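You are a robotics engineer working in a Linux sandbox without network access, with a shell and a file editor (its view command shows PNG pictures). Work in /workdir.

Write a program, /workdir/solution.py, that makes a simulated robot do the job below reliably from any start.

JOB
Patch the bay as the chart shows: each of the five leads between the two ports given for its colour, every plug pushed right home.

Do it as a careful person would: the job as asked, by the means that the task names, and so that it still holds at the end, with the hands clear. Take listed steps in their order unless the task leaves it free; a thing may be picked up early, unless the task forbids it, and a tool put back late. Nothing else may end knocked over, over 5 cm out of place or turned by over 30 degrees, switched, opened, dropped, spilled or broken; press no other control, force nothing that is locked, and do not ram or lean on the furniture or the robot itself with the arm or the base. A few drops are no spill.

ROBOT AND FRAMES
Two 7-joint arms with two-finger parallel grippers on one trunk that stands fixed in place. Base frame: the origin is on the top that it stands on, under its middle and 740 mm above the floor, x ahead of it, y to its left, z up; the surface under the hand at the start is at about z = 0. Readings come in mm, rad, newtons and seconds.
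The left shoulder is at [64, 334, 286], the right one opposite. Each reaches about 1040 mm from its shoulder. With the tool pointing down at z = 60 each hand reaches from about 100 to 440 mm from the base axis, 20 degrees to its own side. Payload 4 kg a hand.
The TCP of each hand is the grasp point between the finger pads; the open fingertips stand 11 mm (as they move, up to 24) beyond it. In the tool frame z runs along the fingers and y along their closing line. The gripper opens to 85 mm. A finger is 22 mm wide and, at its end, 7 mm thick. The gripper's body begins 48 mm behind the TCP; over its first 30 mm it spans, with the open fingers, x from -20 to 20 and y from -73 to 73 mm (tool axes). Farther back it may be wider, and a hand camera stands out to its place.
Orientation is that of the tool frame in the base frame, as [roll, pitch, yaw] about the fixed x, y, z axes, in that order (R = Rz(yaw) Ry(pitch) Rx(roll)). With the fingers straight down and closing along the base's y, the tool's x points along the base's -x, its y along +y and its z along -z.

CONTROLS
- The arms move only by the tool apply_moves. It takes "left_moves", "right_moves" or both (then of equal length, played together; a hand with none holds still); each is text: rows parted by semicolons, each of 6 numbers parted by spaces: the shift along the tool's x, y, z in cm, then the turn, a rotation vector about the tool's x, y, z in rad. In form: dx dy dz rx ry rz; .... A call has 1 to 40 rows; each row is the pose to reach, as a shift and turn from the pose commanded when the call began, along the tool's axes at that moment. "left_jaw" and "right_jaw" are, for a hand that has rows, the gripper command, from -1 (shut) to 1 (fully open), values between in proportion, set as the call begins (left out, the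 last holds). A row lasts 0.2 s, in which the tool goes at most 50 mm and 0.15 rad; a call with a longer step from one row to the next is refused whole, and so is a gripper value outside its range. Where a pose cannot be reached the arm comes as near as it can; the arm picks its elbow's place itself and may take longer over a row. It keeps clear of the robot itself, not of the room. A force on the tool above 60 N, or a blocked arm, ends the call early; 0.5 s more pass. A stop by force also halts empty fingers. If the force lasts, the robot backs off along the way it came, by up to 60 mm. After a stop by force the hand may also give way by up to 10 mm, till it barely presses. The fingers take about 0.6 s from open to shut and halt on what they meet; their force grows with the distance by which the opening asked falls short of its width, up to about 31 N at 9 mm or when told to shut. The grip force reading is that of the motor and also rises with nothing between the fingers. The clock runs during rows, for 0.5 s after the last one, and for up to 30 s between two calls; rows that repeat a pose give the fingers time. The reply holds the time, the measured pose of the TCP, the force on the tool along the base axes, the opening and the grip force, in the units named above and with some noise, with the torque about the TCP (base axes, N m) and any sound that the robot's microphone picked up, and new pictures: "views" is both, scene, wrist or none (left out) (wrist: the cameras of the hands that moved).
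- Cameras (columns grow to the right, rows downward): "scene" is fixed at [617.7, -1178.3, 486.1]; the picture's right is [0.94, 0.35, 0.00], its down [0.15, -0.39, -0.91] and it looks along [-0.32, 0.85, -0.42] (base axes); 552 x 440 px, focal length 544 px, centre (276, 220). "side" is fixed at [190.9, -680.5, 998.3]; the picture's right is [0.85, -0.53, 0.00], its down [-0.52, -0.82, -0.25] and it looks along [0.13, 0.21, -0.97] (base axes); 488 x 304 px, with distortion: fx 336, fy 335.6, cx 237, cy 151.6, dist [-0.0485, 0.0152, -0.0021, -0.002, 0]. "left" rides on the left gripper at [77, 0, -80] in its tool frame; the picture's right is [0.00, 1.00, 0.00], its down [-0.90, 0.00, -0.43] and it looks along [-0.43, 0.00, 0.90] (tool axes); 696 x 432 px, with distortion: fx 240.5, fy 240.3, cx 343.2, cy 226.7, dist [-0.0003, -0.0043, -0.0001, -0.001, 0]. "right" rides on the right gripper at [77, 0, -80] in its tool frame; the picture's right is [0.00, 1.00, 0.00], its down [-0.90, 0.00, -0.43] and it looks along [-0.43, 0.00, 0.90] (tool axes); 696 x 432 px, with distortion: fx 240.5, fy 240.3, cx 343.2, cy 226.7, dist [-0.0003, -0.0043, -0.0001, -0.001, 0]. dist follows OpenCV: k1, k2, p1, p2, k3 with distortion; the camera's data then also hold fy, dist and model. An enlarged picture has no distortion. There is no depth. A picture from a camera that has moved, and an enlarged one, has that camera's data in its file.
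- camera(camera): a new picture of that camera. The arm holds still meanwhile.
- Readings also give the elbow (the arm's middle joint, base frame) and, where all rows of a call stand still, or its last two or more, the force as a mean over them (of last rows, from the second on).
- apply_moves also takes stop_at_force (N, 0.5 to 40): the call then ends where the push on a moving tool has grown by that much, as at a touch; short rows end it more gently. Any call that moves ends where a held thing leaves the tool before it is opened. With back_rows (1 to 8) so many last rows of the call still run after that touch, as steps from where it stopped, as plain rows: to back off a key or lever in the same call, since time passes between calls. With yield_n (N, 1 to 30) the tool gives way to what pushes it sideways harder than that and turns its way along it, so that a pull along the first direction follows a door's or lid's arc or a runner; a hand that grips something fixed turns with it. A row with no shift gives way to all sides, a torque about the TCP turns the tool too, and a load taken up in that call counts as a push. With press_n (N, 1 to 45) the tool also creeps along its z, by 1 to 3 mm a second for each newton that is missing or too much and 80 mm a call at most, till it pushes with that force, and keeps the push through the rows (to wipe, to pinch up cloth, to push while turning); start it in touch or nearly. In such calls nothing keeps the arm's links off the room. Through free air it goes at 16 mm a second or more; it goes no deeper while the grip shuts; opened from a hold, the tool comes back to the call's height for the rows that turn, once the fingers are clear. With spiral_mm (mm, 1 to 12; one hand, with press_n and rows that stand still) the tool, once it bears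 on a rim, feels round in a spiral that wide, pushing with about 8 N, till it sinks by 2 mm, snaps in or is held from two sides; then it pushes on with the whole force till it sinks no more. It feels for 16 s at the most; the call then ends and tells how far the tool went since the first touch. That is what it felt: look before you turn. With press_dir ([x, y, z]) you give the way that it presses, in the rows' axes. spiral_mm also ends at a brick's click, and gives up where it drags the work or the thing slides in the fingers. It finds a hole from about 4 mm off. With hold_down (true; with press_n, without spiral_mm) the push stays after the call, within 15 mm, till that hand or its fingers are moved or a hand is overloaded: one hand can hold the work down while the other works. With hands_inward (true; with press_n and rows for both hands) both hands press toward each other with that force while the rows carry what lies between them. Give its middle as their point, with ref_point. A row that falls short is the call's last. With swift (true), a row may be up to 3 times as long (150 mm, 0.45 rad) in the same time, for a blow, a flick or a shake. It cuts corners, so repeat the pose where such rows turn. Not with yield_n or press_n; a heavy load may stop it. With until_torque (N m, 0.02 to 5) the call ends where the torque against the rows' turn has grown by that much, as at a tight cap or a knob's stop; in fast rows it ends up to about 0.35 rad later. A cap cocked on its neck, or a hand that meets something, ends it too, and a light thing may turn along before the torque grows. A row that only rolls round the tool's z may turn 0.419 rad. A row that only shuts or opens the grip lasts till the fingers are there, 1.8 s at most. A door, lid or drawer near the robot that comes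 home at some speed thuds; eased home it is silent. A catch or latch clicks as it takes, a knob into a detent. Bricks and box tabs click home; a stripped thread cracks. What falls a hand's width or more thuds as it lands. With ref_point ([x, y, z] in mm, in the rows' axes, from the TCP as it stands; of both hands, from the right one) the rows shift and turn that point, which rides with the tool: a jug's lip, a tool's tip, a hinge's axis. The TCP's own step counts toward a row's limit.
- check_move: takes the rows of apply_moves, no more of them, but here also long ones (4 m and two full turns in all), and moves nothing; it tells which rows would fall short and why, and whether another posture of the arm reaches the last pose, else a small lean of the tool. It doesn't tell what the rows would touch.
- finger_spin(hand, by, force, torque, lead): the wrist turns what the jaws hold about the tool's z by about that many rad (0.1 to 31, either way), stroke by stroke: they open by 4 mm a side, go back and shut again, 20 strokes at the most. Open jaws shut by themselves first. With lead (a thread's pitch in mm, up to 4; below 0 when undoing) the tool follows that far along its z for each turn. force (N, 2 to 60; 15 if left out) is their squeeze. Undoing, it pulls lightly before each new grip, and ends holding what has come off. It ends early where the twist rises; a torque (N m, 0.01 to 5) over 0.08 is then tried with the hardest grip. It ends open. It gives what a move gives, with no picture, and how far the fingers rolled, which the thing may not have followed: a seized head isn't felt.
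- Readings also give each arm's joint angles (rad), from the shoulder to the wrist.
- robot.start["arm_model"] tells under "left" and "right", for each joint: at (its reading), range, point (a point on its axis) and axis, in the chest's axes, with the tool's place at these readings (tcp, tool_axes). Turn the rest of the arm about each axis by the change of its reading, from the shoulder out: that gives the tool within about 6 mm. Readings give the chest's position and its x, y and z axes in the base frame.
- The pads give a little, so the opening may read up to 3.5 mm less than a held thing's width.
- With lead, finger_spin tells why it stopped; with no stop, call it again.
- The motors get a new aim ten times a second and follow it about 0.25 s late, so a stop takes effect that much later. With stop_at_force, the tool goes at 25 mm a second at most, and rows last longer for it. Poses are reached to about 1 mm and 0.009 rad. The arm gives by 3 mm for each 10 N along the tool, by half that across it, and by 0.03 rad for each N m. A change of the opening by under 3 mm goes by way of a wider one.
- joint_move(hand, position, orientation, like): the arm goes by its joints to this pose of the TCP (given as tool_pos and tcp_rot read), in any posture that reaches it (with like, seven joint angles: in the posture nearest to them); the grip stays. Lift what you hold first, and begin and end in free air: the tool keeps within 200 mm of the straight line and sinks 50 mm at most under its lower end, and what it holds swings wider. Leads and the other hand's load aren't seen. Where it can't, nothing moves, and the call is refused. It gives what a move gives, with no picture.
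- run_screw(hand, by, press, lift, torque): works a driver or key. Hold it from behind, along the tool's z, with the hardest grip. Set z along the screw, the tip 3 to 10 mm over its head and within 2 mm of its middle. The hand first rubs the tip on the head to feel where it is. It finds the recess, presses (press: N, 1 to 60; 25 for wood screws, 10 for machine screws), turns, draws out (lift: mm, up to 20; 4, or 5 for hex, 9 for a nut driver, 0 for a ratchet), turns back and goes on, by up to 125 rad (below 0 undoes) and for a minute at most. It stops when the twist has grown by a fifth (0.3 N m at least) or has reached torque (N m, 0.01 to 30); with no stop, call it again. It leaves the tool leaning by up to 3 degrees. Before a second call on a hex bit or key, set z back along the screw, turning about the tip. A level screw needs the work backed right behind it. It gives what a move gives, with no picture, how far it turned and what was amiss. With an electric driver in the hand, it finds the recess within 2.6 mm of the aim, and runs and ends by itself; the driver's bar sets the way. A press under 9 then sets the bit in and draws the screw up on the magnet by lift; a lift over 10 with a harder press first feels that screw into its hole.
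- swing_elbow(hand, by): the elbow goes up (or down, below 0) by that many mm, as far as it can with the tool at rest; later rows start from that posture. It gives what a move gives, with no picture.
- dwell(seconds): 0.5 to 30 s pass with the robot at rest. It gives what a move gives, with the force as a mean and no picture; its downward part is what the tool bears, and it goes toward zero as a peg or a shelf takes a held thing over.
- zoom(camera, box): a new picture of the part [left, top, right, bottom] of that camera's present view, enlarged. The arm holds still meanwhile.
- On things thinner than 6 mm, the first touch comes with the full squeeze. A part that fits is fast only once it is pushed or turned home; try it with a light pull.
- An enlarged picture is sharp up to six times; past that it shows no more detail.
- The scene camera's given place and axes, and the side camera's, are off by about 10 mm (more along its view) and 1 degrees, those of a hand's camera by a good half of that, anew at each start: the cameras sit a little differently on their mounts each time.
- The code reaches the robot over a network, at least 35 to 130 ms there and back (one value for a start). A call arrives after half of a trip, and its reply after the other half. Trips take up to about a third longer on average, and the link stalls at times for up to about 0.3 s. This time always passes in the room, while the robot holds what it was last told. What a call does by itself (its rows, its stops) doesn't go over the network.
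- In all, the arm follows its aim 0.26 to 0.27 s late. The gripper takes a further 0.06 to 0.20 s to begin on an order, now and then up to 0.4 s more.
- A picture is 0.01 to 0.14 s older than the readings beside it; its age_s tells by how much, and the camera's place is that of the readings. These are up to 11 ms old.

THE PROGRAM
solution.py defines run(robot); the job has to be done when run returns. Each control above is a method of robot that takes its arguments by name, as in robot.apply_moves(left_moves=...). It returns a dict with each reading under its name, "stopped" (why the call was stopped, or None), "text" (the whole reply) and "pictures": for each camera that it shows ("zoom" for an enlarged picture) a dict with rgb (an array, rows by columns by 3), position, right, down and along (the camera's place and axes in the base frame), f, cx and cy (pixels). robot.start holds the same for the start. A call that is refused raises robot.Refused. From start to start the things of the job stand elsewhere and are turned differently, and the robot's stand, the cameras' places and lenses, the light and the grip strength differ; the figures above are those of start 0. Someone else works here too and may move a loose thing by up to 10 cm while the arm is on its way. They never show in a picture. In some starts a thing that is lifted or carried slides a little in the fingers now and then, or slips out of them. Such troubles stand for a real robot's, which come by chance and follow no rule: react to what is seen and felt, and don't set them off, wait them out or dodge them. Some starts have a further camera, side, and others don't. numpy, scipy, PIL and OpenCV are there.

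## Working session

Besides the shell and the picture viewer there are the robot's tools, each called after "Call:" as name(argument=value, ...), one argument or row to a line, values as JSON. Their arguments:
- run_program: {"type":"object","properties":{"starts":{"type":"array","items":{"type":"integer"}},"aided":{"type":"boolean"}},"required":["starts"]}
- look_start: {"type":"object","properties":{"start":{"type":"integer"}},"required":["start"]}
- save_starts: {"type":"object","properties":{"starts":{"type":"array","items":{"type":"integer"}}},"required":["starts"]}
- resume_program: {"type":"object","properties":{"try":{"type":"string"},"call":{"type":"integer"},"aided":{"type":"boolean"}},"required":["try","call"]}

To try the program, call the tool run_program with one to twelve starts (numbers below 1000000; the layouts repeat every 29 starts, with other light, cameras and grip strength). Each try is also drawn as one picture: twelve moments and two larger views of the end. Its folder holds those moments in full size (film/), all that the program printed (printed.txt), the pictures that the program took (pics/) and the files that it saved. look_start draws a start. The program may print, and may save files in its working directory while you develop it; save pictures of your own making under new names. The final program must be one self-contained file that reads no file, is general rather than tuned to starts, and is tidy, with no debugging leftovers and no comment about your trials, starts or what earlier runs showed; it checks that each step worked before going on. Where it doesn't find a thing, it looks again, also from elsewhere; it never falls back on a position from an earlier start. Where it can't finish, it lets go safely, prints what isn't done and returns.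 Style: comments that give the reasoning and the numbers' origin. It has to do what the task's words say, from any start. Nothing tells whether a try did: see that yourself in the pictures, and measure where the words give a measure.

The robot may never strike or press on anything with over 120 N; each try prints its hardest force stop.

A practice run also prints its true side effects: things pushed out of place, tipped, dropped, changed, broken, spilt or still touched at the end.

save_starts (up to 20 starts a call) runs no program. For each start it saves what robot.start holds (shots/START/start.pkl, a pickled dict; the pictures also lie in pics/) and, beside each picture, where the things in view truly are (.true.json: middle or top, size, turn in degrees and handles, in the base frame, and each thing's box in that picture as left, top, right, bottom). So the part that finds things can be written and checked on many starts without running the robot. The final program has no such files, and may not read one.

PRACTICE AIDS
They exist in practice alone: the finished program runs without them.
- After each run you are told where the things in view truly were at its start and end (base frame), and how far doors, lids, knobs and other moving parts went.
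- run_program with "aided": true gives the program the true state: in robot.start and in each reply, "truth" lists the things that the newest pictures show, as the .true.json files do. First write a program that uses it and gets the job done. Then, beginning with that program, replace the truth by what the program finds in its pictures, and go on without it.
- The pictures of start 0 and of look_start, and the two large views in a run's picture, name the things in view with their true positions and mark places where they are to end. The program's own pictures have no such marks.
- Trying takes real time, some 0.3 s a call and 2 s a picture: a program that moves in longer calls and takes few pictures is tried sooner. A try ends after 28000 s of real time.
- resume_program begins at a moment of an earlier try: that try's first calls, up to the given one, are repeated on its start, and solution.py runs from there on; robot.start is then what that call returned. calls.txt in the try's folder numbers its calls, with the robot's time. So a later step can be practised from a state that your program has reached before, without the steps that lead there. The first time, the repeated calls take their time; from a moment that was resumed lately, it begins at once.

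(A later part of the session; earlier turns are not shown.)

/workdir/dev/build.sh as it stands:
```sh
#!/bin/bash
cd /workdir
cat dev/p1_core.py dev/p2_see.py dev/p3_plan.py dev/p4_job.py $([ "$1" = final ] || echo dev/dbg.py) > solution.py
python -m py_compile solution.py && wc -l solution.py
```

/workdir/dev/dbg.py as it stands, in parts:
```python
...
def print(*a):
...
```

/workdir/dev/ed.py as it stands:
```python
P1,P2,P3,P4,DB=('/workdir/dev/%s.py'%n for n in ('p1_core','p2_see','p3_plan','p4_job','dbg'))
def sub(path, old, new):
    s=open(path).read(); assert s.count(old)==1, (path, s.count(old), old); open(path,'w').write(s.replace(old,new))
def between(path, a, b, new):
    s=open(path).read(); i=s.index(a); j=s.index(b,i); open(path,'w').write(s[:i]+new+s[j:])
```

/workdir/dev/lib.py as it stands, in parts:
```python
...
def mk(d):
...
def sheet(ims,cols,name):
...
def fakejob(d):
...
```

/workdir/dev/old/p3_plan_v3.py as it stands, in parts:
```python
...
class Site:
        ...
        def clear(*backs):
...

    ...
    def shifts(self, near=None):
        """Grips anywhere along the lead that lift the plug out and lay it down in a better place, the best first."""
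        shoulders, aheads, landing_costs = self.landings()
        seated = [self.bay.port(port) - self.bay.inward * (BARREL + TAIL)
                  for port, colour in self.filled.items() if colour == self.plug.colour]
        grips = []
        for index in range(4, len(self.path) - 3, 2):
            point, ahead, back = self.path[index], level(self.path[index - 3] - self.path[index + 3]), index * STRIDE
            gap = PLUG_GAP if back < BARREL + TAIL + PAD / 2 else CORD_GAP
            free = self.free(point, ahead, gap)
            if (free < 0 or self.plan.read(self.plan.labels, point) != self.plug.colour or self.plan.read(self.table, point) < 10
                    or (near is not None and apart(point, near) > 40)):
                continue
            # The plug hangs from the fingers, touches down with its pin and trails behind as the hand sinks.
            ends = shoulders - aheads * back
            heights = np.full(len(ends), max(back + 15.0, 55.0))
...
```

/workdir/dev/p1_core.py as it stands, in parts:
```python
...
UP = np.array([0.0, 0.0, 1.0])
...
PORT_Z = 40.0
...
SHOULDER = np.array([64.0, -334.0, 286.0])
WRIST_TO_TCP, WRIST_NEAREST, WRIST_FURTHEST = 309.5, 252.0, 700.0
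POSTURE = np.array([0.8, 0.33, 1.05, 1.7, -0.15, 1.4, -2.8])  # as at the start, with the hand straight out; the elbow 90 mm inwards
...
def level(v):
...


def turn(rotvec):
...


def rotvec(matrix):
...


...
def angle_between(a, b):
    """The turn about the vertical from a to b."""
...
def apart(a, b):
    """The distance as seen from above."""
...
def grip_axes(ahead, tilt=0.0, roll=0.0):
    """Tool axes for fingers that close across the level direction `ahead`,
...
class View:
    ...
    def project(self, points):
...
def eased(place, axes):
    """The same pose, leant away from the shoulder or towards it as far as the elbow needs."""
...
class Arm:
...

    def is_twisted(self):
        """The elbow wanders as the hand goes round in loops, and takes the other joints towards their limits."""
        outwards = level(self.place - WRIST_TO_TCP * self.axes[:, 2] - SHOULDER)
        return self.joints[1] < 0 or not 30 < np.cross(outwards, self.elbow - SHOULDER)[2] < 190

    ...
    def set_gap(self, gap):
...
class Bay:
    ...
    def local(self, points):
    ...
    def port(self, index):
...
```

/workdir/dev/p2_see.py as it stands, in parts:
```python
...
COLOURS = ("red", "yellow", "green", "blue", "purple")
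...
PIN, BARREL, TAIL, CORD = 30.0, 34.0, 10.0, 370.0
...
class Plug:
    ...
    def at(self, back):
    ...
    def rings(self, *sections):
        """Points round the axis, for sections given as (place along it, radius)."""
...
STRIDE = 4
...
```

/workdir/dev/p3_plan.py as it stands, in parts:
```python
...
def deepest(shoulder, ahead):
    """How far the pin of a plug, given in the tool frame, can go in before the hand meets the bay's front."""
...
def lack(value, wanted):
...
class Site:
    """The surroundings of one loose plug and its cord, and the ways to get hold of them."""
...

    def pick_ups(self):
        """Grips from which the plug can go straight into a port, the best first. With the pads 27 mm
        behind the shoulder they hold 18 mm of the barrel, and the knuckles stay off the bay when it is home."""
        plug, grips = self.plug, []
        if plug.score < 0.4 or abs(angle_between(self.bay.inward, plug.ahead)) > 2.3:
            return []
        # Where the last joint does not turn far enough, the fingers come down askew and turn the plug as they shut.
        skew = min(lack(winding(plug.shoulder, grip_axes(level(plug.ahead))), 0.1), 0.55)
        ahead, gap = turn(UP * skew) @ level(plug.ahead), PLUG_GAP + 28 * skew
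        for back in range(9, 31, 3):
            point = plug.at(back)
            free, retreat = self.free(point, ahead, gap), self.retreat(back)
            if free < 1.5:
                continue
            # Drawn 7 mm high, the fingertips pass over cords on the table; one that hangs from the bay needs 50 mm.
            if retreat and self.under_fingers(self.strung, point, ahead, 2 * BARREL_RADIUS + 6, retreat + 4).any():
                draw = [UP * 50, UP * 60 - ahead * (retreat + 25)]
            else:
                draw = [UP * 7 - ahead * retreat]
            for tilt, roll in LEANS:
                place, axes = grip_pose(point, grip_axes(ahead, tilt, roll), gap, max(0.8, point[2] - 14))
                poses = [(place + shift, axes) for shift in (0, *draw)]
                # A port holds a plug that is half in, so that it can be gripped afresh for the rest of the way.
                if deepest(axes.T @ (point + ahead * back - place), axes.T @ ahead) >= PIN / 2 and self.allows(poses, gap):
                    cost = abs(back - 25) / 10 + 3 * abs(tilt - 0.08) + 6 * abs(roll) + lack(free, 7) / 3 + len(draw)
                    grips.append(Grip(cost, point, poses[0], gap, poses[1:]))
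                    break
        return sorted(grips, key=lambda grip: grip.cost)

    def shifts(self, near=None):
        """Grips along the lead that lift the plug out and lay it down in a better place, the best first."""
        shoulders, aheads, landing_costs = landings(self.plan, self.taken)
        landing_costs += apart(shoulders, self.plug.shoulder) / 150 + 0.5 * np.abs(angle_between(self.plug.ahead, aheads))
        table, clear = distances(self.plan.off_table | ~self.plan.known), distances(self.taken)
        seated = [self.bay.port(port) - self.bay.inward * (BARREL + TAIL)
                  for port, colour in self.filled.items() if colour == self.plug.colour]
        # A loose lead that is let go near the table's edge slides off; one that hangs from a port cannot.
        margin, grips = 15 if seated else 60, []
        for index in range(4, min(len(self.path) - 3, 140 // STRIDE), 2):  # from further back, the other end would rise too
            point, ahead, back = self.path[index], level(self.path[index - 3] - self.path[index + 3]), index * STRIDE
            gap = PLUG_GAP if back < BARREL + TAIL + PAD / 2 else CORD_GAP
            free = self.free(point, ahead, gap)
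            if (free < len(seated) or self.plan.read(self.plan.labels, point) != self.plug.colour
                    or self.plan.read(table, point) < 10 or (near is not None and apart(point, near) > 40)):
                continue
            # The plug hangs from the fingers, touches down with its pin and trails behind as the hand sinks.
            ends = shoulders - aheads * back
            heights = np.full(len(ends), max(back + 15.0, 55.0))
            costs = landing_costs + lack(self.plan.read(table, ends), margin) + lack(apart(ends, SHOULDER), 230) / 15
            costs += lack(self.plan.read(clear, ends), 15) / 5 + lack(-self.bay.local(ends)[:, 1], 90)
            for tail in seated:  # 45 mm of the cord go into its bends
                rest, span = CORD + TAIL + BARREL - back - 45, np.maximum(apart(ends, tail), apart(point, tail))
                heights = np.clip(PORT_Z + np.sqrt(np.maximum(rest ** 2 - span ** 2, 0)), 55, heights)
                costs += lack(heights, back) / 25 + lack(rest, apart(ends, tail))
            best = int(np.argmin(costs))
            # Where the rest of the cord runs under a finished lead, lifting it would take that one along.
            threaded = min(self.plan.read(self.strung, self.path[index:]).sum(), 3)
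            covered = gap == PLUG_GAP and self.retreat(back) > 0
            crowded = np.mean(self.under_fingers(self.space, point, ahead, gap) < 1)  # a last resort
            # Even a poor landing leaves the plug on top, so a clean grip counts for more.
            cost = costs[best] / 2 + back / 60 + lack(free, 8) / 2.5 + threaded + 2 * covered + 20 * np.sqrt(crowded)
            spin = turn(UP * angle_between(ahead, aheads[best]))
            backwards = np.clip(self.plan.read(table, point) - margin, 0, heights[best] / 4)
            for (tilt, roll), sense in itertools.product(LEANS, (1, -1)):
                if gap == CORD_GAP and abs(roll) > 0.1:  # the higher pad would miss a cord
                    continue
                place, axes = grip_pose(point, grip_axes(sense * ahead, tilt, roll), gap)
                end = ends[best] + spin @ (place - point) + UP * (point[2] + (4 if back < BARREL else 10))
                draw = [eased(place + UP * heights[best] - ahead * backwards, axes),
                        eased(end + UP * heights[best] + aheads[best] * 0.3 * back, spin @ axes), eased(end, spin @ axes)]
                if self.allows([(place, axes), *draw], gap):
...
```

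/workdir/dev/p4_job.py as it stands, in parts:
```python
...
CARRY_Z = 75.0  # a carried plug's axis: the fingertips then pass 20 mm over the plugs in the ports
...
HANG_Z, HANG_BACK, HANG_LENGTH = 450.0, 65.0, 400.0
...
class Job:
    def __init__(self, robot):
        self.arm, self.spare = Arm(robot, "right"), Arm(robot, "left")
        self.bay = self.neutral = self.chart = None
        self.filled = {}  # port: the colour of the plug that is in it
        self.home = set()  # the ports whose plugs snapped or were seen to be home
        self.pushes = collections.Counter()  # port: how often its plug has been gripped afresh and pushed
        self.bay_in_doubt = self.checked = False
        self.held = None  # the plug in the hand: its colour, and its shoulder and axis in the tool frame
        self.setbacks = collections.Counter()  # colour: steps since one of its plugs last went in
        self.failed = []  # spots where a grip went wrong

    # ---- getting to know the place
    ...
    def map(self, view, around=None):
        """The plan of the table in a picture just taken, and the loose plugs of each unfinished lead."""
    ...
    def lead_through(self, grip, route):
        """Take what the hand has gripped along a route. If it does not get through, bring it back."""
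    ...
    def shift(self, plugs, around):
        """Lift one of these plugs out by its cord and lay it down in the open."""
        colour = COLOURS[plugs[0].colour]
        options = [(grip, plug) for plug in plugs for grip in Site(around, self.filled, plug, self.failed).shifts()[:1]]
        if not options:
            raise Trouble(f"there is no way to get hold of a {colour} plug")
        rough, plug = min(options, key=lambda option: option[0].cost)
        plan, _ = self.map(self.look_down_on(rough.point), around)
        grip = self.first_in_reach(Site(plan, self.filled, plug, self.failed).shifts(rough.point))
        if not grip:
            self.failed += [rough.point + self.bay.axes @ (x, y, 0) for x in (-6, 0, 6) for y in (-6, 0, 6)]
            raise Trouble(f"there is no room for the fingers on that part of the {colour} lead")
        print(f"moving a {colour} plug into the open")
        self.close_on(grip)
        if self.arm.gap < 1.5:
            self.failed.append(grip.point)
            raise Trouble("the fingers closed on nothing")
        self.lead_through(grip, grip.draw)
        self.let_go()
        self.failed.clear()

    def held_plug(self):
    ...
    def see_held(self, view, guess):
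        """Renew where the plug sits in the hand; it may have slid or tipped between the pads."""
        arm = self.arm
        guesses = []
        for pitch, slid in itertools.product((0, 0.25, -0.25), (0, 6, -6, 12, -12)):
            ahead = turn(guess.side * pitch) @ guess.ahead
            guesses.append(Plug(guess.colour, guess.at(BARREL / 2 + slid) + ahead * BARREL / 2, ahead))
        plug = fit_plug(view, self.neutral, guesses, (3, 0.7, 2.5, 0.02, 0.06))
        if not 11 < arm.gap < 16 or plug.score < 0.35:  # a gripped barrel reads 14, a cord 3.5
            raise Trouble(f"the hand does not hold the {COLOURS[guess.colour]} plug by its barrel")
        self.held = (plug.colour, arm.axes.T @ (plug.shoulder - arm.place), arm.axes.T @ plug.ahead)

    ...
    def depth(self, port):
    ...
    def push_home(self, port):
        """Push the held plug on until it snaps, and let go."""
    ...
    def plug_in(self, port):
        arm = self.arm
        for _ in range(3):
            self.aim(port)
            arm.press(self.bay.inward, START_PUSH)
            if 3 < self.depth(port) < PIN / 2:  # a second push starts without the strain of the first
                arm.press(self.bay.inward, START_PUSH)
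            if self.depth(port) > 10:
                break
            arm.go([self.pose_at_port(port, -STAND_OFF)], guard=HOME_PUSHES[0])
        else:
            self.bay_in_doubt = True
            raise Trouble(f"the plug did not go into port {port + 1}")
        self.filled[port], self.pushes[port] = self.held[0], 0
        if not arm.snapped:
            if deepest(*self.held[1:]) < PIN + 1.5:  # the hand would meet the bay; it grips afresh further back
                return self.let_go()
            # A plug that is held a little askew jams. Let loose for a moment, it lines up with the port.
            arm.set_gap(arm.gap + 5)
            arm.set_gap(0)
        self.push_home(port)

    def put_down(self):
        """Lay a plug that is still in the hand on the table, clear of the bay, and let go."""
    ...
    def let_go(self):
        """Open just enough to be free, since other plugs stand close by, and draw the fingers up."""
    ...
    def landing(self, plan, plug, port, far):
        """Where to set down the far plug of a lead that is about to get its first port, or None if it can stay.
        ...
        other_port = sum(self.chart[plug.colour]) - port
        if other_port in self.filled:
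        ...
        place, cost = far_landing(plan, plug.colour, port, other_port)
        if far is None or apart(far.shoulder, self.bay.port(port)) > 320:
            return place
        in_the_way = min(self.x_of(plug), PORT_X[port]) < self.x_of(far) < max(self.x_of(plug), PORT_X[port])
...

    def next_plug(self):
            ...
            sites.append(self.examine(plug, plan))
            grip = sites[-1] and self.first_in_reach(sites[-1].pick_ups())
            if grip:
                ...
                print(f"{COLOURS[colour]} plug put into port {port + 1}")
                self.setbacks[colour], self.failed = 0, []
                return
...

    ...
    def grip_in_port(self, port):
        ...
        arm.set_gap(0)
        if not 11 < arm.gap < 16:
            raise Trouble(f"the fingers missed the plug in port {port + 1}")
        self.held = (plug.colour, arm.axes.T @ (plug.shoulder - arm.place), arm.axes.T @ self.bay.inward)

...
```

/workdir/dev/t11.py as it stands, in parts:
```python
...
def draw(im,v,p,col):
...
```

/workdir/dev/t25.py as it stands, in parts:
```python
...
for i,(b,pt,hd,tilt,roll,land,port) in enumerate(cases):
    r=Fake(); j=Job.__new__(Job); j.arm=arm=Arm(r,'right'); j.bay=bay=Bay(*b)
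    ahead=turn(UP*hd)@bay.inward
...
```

```bash
cd /workdir; python - <<'E'
import glob,re,numpy as np
out=[]
for f in sorted(glob.glob('runs/01[89]_*/log.txt')):
    L=[l for l in open(f) if l.startswith(('PRESSED','HELD','>>'))]
    for k,l in enumerate(L):
        if l.startswith('PRESSED') and l.split()[2]=='8.0' and not (L[k+1].startswith('PRESSED') and L[k+1].split()[2]=='8.0'):
            d=float(l.split('[')[1].split(']')[0].split()[1]); two=L[k-1].startswith('PRESSED')
            d0=float(L[k-1].split('[')[1].split(']')[0].split()[1]) if two else None
            out.append((d,d0,f[5:18],L[k+1].strip()[:70]))
out.sort(key=lambda o:o[0])
for o in out[:14]: print(o)
print(len(out), np.percentile([o[0] for o in out],[10,50,90]))
sh=[]
for f in sorted(glob.glob('runs/01[89]_*/log.txt')):
    for l in open(f):
        if l.startswith('HELD'):
            v=np.array(l.split('[')[1].split(']')[0].split(),float); sh.append((v[0],float(l.split('pitch')[1].split()[0]),float(l.split('sc')[1].split()[0])))
sh=np.array(sh); print(np.sort(sh[:,0])[:20]); print(np.sort(sh[:,2])[:20])
E
```

```text
(10.5, 10.4, '019_start150/', 'PRESSED 4 14.0 tip [ 1.1 38.9  1.4] room 35 -')
(14.3, 13.4, '018_start128/', 'PRESSED 4 14.0 tip [-0.2 33.8  0.1] room 41 SNAP')
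(15.4, None, '018_start144/', 'PRESSED 4 14.0 tip [ 0.4 30.8  0.9] room 35 SNAP')
(15.5, None, '018_start118/', 'PRESSED 7 14.0 tip [ 0.1 30.   0.9] room 35 SNAP')
(15.5, None, '019_start148/', 'PRESSED 4 14.0 tip [ 0.4 31.4  0.5] room 38 SNAP')
(15.5, 13.4, '019_start150/', 'PRESSED 9 14.0 tip [ 0.9 26.5 -5.3] room 32 -')
(15.6, None, '018_start144/', 'PRESSED 10 14.0 tip [-0.3 30.8  1. ] room 33 SNAP')
(15.6, 13.6, '019_start152/', 'PRESSED 7 14.0 tip [ 1.  34.  -3.8] room 39 SNAP')
(16.3, None, '018_start128/', 'PRESSED 1 14.0 tip [ 0.  28.9  1.3] room 35 SNAP')
(16.9, None, '019_start151/', 'PRESSED 11 14.0 tip [-0.4 30.5  0. ] room 36 SNAP')
(17.0, None, '018_start118/', 'PRESSED 2 14.0 tip [ 0.1 29.7  0.4] room 35 SNAP')
(17.0, None, '018_start126/', 'PRESSED 11 14.0 tip [ 0.  29.8  1.3] room 36 SNAP')
(17.0, None, '018_start126/', 'PRESSED 7 14.0 tip [ 0.4 20.4  0.6] room 34 -')
(17.0, None, '018_start144/', 'PRESSED 2 14.0 tip [-0.3 29.9  1.5] room 33 SNAP')
199 [17.4  18.5  24.14]
[-37.7 -34.3 -31.9 -31.2 -31.2 -30.1 -30.1 -29.8 -29.6 -29.6 -29.6 -29.5
 -29.4 -29.1 -29.1 -28.7 -28.6 -28.3 -28.2 -28.1]
[0.56 0.59 0.6  0.6  0.63 0.63 0.64 0.65 0.67 0.67 0.68 0.68 0.68 0.68
 0.68 0.69 0.69 0.69 0.69 0.69]
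```

```bash
cd /workdir; cat > dev/t26.py <<'E'
import sys; sys.path.insert(0,'/workdir/dev')
from lib import *
ims=[]
for a in sys.argv[1:]:
    d=pickle.load(open(glob.glob('/workdir/runs/'+a+'*.pkl')[0],'rb')); v=mk(d['view']); j=fakejob(d); j.arm.gap=14
    j.see_held(v,Plug(*d['guess'])); p=j.held_plug(); im=v.rgb[...,::-1].copy()
    for pts in (p.rings((0,7),(BARREL,7)),p.rings((-PIN,3.2),(0,3.2))):
        cv2.polylines(im,[cv2.convexHull(v.project(pts).astype(np.int32))],True,(0,255,0),1)
    ims.append(im)
sheet(ims,2,'a.png')
E
python dev/t26.py 019_start150/d033 019_start150/d034
```

```text
(no output)
```

View /workdir/pics/a.png

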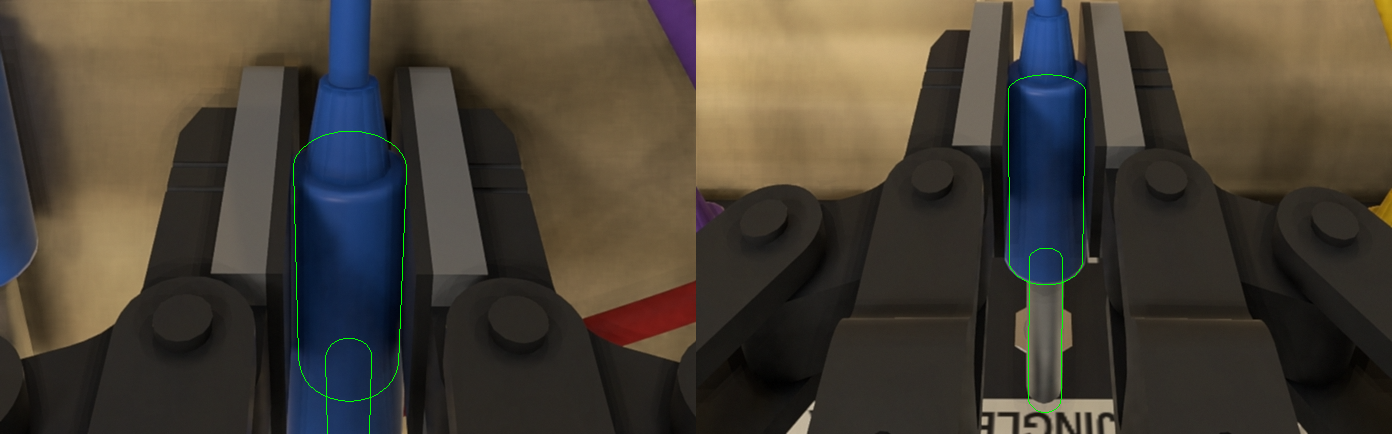

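```bash
cd /workdir; for n in p1_core p2_see p3_plan p4_job; do cp dev/$n.py dev/old/${n}_v5.py; done; python - <<'E'
import sys; sys.path.insert(0,'dev')
from ed import *
between(P4,"        if landing is None:  # the pin swings","        self.lead_through(grip, [*route",'''        if landing is None:  # the pin swings 57 mm round the fingers, so the hand only turns when that far from the front
            stops = [(lifted - bay.inward * max(bay.local(lifted)[1] + 70, 0), turned)]
        else:  # so high up, the wrist only bends far enough for an upright hand
            stops = [(np.r_[lifted[:2], HANG_Z], grip_axes(level(-turned[:, 0])))]
            stops += [(landing + bay.inward * HANG_BACK + UP * z, grip_axes(bay.inward)) for z in (HANG_Z, HANG_LENGTH)]
        stops = [(lifted, turned), *stops, (goal + UP * (CARRY_Z - PORT_Z), axes)]
        route = [*grip.draw, eased(lifted, turned)]
        for (start, before), (end, after) in zip(stops, stops[1:]):
            for share in np.linspace(0, 1, int(np.linalg.norm(end - start) / 60) + 3)[1:]:
                route.append(eased(start + (end - start) * share, turn(rotvec(after @ before.T) * share) @ before))
''')
E
sed -i 's/j.bay=bay=Bay(\*b)/j.bay=bay=Bay(*b); j.failed=[]/' dev/t25.py; time python dev/t25.py 500 | tail -40
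```

```text
real [ 225. -102.    7.] -18 0.08 [-240. -223.    0.] 7 miss 20 at [ 225. -103.  450.] r 514 [-0.21  0.62  0.85  0.62 -0.51  2.02 -1.93]
real [-321.   38.    7.] 15 0.08 [ 120. -235.    0.] 3 miss 22 at [-320.   37.  280.] r 290 [ 1.6  -0.06  0.62  2.    0.03  1.15 -3.05]
real [-340.   22.    7.] 7 0.08 [ 120. -235.    0.] 3 miss 20 at [-340.   21.  331.] r 287 [ 1.12 -0.08  0.32  1.86  0.02  1.33 -3.05]
real [-261.  -94.    7.] 26 -0.3 [ 120. -235.    0.] 3 miss 20 at [ 120. -170.  450.] r 443 [ 1.9  -0.7   1.5   1.    0.8   2.04 -2.33]
real [-92. -55.   7.] 10 0.08 [ 168. -223.    0.] 4 miss 20 at [ 168. -158.  450.] r 521 [-0.27  0.64  0.98  0.62 -0.6   2.02 -1.49]
real [-327.   -8.    7.] 6 0.0 [ 120. -235.    0.] 3 miss 21 at [-327.   -8.  228.] r 249 [ 1.68 -0.09  0.91  2.19  0.09  1.01 -3.04]
real [-100. -125.    7.] -4 -0.1 [  60. -223.    0.] 1 miss 20 at [-208.  -64.   93.] r 205 [ 2.67 -0.41  2.3   2.45  0.47  0.6  -3.05]
real [-61. -85.   8.] -48 0.08 [  84. -235.    0.] 2 miss 20 at [-62. -86. 280.] r 292 [ 1.02 -0.09  1.13  1.99  0.09  1.15 -3.05]
real [-328.    5.    7.] 7 0.08 [ 120. -235.    0.] 3 miss 20 at [-328.    4.  314.] r 291 [ 0.97 -0.06  0.22  1.9   0.01  1.27 -3.05]
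rand [ 228. -176.    7.] -25 0.08 [ -70. -229.    0.] 11 miss 20 at [ 177. -175.  450.] r 512 [-0.3   0.62  0.87  0.63 -0.51  2.02 -1.87]
rand [ 201. -164.    7.] -29 0.2 [  84. -230.    0.] 2 miss 20 at [ 161. -167.  450.] r 512 [-0.3   0.62  0.86  0.64 -0.51  2.02 -1.84]
rand [ -81. -108.    7.] 32 0.08 [ 162. -261.    0.] 4 miss 20 at [ 162. -196.  450.] r 509 [-0.33  0.62  0.93  0.66 -0.54  2.02 -1.43]
rand [ 179. -217.    7.] -58 -0.1 [  76. -230.    0.] 2 miss 20 at [ 181. -216.  450.] r 510 [-0.32  0.64  1.04  0.65 -0.62  2.04 -2.39]
rand [-80. -84.   7.] -60 -0.1 [ 153. -192.    0.] 2 miss 20 at [ 153. -127.  450.] r 504 [-0.18  0.61  0.98  0.69 -0.56  2.01 -1.56]
rand [-31. -86.   7.] -10 0.08 [-218. -217.    0.] 8 miss 20 at [-218. -152.  450.] r 130 [ 0.88 -0.44  0.2   1.71  0.09  1.87 -3.04]
rand [-110. -120.    7.] 82 0.08 [ 178. -218.    0.] 4 miss 20 at [ 178. -153.  450.] r 510 [-0.29  0.61  0.88  0.65 -0.51  2.01 -1.59]
rand [ -76. -117.    7.] 48 -0.1 [ 168. -224.    0.] 4 miss 20 at [ 168. -159.  450.] r 499 [-0.22  0.61  1.06  0.72 -0.59  2.01 -1.52]
rand [ 227. -224.    7.] -38 0.08 [ -98. -250.    0.] 10 miss 20 at [ 226. -225.  450.] r 508 [-0.38  0.62  0.94  0.66 -0.55  2.02 -2.06]
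rand [ 219. -132.    7.] -35 0.08 [ 167. -215.    0.] 4 miss 20 at [ 218. -133.  450.] r 515 [-0.24  0.64  0.93  0.61 -0.56  2.04 -2.17]
rand [ -27. -175.    7.] -7 0.08 [ 169. -228.    0.] 4 miss 20 at [ 169. -163.  450.] r 506 [-0.23  0.61  0.94  0.67 -0.54  2.01 -1.5 ]
rand [ -95. -130.    7.] 7 -0.1 [  79. -259.    0.] 2 miss 20 at [-172.  -64.   76.] r 225 [ 2.91 -0.4   2.64  2.46  0.56  0.48 -3.05]
rand [-82. -64.   7.] -49 -0.1 [ 158. -211.    0.] 4 miss 20 at [-81. -63. 280.] r 286 [ 1.51  0.09  1.62  1.95 -0.09  1.24 -3.03]
rand [  13. -200.    7.] 9 0.08 [ 203. -239.    0.] 4 miss 20 at [ 165. -179.  450.] r 514 [-0.32  0.62  0.84  0.62 -0.5   2.02 -1.47]
rand [-131. -154.    7.] -50 -0.1 [  39. -248.    0.] 1 miss 24 at [-210.  -64.   58.] r 241 [ 2.97 -0.46  2.71  2.42  0.54  0.45 -3.05]
rand [-16. -74.   7.] -56 0.08 [ 194. -217.    0.] 4 miss 20 at [ 152. -137.  450.] r 508 [-0.22  0.62  0.99  0.67 -0.57  2.03 -1.7 ]
25 of 447 real 84
real	0m48.677s
user	0m46.732s
sys	0m0.132s
```

```bash
cd /workdir; python - <<'E'
import sys; sys.path.insert(0,'dev')
from ed import *
sub(P1,"309.5, 252.0, 700.0","309.5, 252.0, 685.0")
sub(P1,'''    def is_twisted(self):''','''    def has_barrel(self):
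        return 11 < self.gap < 16  # a gripped barrel reads 14, a cord 3.5

    def is_twisted(self):''')
sub(P4,'''        if not 11 < arm.gap < 16 or plug.score < 0.35:  # a gripped barrel reads 14, a cord 3.5
''','''        # Held by less than the last third of its barrel, a plug tips over at a touch.
        if not arm.has_barrel() or plug.score < 0.35 or (plug.at(BARREL) - arm.place) @ arm.axes[:, 0] < 0:
''')
sub(P4,"        if not 11 < arm.gap < 16:\n","        if not arm.has_barrel():\n")
sub(P4,"            if self.depth(port) > 10:\n","            if self.depth(port) > 12:  # up to 10 mm can be the give of the arm and the pads\n")
between(P4,"            if deepest(*self.held[1:]) < PIN + 1.5:","        self.push_home(port)\n\n    def put_down",'''            # A plug that is held a little askew jams. With the squeeze eased for a moment, it lines up with the port.
            arm.set_gap(arm.gap - 1)
            arm.set_gap(0)
            if not arm.has_barrel() or deepest(*self.held[1:]) < PIN + 1.5:  # the hand would meet the bay
                return self.let_go()  # the next step grips it afresh further back
''')
# larger headings
sub(P3,'''    def pick_ups(self):
        """Grips from which the plug can go straight into a port, the best first. With the pads 27 mm
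        behind the shoulder they hold 18 mm of the barrel, and the knuckles stay off the bay when it is home."""
        plug, grips = self.plug, []
        if plug.score < 0.4 or abs(angle_between(self.bay.inward, plug.ahead)) > 2.3:
            return []
''','''    def pick_ups(self, port):
        """Grips from which the plug can go straight into a port, the best first. With the pads 27 mm
        behind the shoulder they hold 18 mm of the barrel, and the knuckles stay off the bay when it is home."""
        plug, grips = self.plug, []
        # A plug that points away from the bay can only be turned clockwise, which would loop a cord that comes from the left.
        from_left = any(other < port and colour == plug.colour for other, colour in self.filled.items())
        if plug.score < 0.4 or not -2.3 < angle_between(self.bay.inward, plug.ahead) < (2.3 if from_left else 2.9):
            return []
''')
sub(P4,"sites[-1].pick_ups())","sites[-1].pick_ups(port))")
sub(P4,"        if far is None or apart(far.shoulder, self.bay.port(port)) > 320:\n","        if far is None or apart(far.shoulder, self.bay.port(port)) > 320 or plug.ahead @ self.bay.inward < 0:\n")
# shifts: whole half of the cord, no repeated landings
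sub(P3,'''    def shifts(self, near=None):
        """Grips along the lead that lift the plug out and lay it down in a better place, the best first."""''','''    def shifts(self, laid, near=None):
        """Grips along the lead that lift the plug out and lay it down in a better place, the best first.
        `laid` are places where that has not helped."""''')
sub(P3,"        for index in range(4, min(len(self.path) - 3, 140 // STRIDE), 2):  # from further back, the other end would rise too\n","        for index in range(4, len(self.path) - 3, 2):\n")
sub(P3,"            for tail in seated:  # 45 mm","            costs += sum(6 * (apart(ends, spot) < 60) for spot in laid)\n            for tail in seated:  # 45 mm")
sub(P3,"            spin = turn(UP * angle_between(ahead, aheads[best]))\n","            cost += lack(140, back) / 15  # from further back, the other end rises too\n            spin = turn(UP * angle_between(ahead, aheads[best]))\n")
sub(P4,"        self.failed = []  # spots where a grip went wrong\n","        self.failed, self.laid = [], []  # where grips went wrong and where leads were laid since a plug last went in\n")
sub(P4,"self.failed).shifts()[:1]]\n        if not options:\n","self.failed).shifts(self.laid)[:1]]\n        if not options:\n            self.failed.clear()\n")
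sub(P4,".shifts(rough.point))",".shifts(self.laid, rough.point))")
sub(P4,"        self.let_go()\n        self.failed.clear()\n","        self.let_go()\n        self.failed, self.laid = [], [*self.laid, grip.draw[-1][0]]\n")
sub(P4,"self.setbacks[colour], self.failed = 0, []","self.setbacks[colour], self.failed, self.laid = 0, [], []")
E
dev/build.sh; cat > dev/t27.py <<'E'
import sys; sys.path.insert(0,'/workdir/dev')
from lib import *
d=pickle.load(open(glob.glob('/workdir/runs/'+sys.argv[1]+'*.pkl')[0],'rb')); j=fakejob(d)
plan,plugs=j.map(mk(d['view']))
for lead in plugs.values():
    for p in lead:
        t=time.time(); G=Site(plan,j.filled,p,[]).shifts([]); print(COLOURS[p.colour], j.bay.local(p.shoulder), time.time()-t)
        for g in G[:8]:
            ax=g.pose[1]; a=level(-ax[:,0]); s=np.cross(a,UP)
            print('  ',j.bay.local(g.point).round(),'hd %.0f tilt %.2f roll %.2f cost %.1f'%(np.degrees(angle_between(j.bay.inward,a)),ax[:,2]@a,-ax[:,2]@s,g.cost),[j.bay.local(p).round().tolist() for p,_ in g.draw])
E
python dev/t27.py 019_start156/d043
```

```text
1658 solution.py
green [-260.49  -72.46    7.  ] 0.47603392601013184
   [-153. -191.    7.] hd 38 tilt 0.34 roll 0.11 cost 6.1 [[-119.0, -229.0, 203.0], [90.0, -228.0, 213.0], [138.0, -227.0, 38.0]]
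   [-148. -197.    7.] hd 37 tilt 0.34 roll 0.11 cost 6.7 [[-113.0, -237.0, 211.0], [95.0, -228.0, 221.0], [146.0, -227.0, 38.0]]
   [-143. -203.    7.] hd 38 tilt 0.34 roll 0.11 cost 7.4 [[-109.0, -242.0, 219.0], [101.0, -228.0, 229.0], [154.0, -227.0, 38.0]]
   [-138. -209.    7.] hd 43 tilt 0.34 roll -0.00 cost 7.7 [[-107.0, -243.0, 226.0], [106.0, -230.0, 236.0], [161.0, -228.0, 37.0]]
   [-132. -215.    7.] hd 49 tilt 0.34 roll 0.00 cost 8.3 [[-102.0, -241.0, 234.0], [112.0, -230.0, 244.0], [169.0, -228.0, 37.0]]
   [-126. -220.    7.] hd 60 tilt 0.34 roll 0.00 cost 9.0 [[-95.0, -238.0, 242.0], [117.0, -230.0, 252.0], [177.0, -228.0, 37.0]]
   [-119. -223.    7.] hd 75 tilt 0.20 roll -0.00 cost 9.4 [[-90.0, -231.0, 249.0], [119.0, -230.0, 259.0], [182.0, -228.0, 36.0]]
   [-111. -224.    7.] hd 93 tilt 0.20 roll -0.00 cost 11.5 [[-81.0, -222.0, 257.0], [125.0, -229.0, 267.0], [190.0, -228.0, 36.0]]
green [-269.44  -99.89    7.  ] 0.4320211410522461
   [-153. -191.    7.] hd 36 tilt 0.34 roll 0.11 cost 5.3 [[-120.0, -228.0, 195.0], [84.0, -229.0, 205.0], [130.0, -227.0, 38.0]]
   [-148. -198.    7.] hd 37 tilt 0.34 roll 0.11 cost 6.0 [[-114.0, -236.0, 203.0], [90.0, -228.0, 213.0], [138.0, -227.0, 38.0]]
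   [-143. -203.    7.] hd 38 tilt 0.34 roll 0.11 cost 6.6 [[-107.0, -241.0, 211.0], [95.0, -228.0, 221.0], [146.0, -227.0, 38.0]]
   [-138. -209.    7.] hd 44 tilt 0.34 roll 0.00 cost 6.9 [[-106.0, -242.0, 218.0], [100.0, -230.0, 228.0], [153.0, -229.0, 37.0]]
   [-132. -215.    7.] hd 49 tilt 0.34 roll 0.00 cost 7.6 [[-102.0, -241.0, 226.0], [106.0, -230.0, 236.0], [161.0, -228.0, 37.0]]
   [-126. -220.    7.] hd 60 tilt 0.34 roll -0.00 cost 8.2 [[-94.0, -238.0, 234.0], [112.0, -230.0, 244.0], [169.0, -228.0, 37.0]]
   [-119. -223.    7.] hd 76 tilt 0.20 roll -0.00 cost 8.6 [[-90.0, -231.0, 241.0], [114.0, -230.0, 251.0], [174.0, -228.0, 36.0]]
   [-111. -224.    7.] hd 95 tilt 0.20 roll -0.00 cost 9.3 [[-81.0, -221.0, 249.0], [119.0, -230.0, 259.0], [182.0, -228.0, 36.0]]
```

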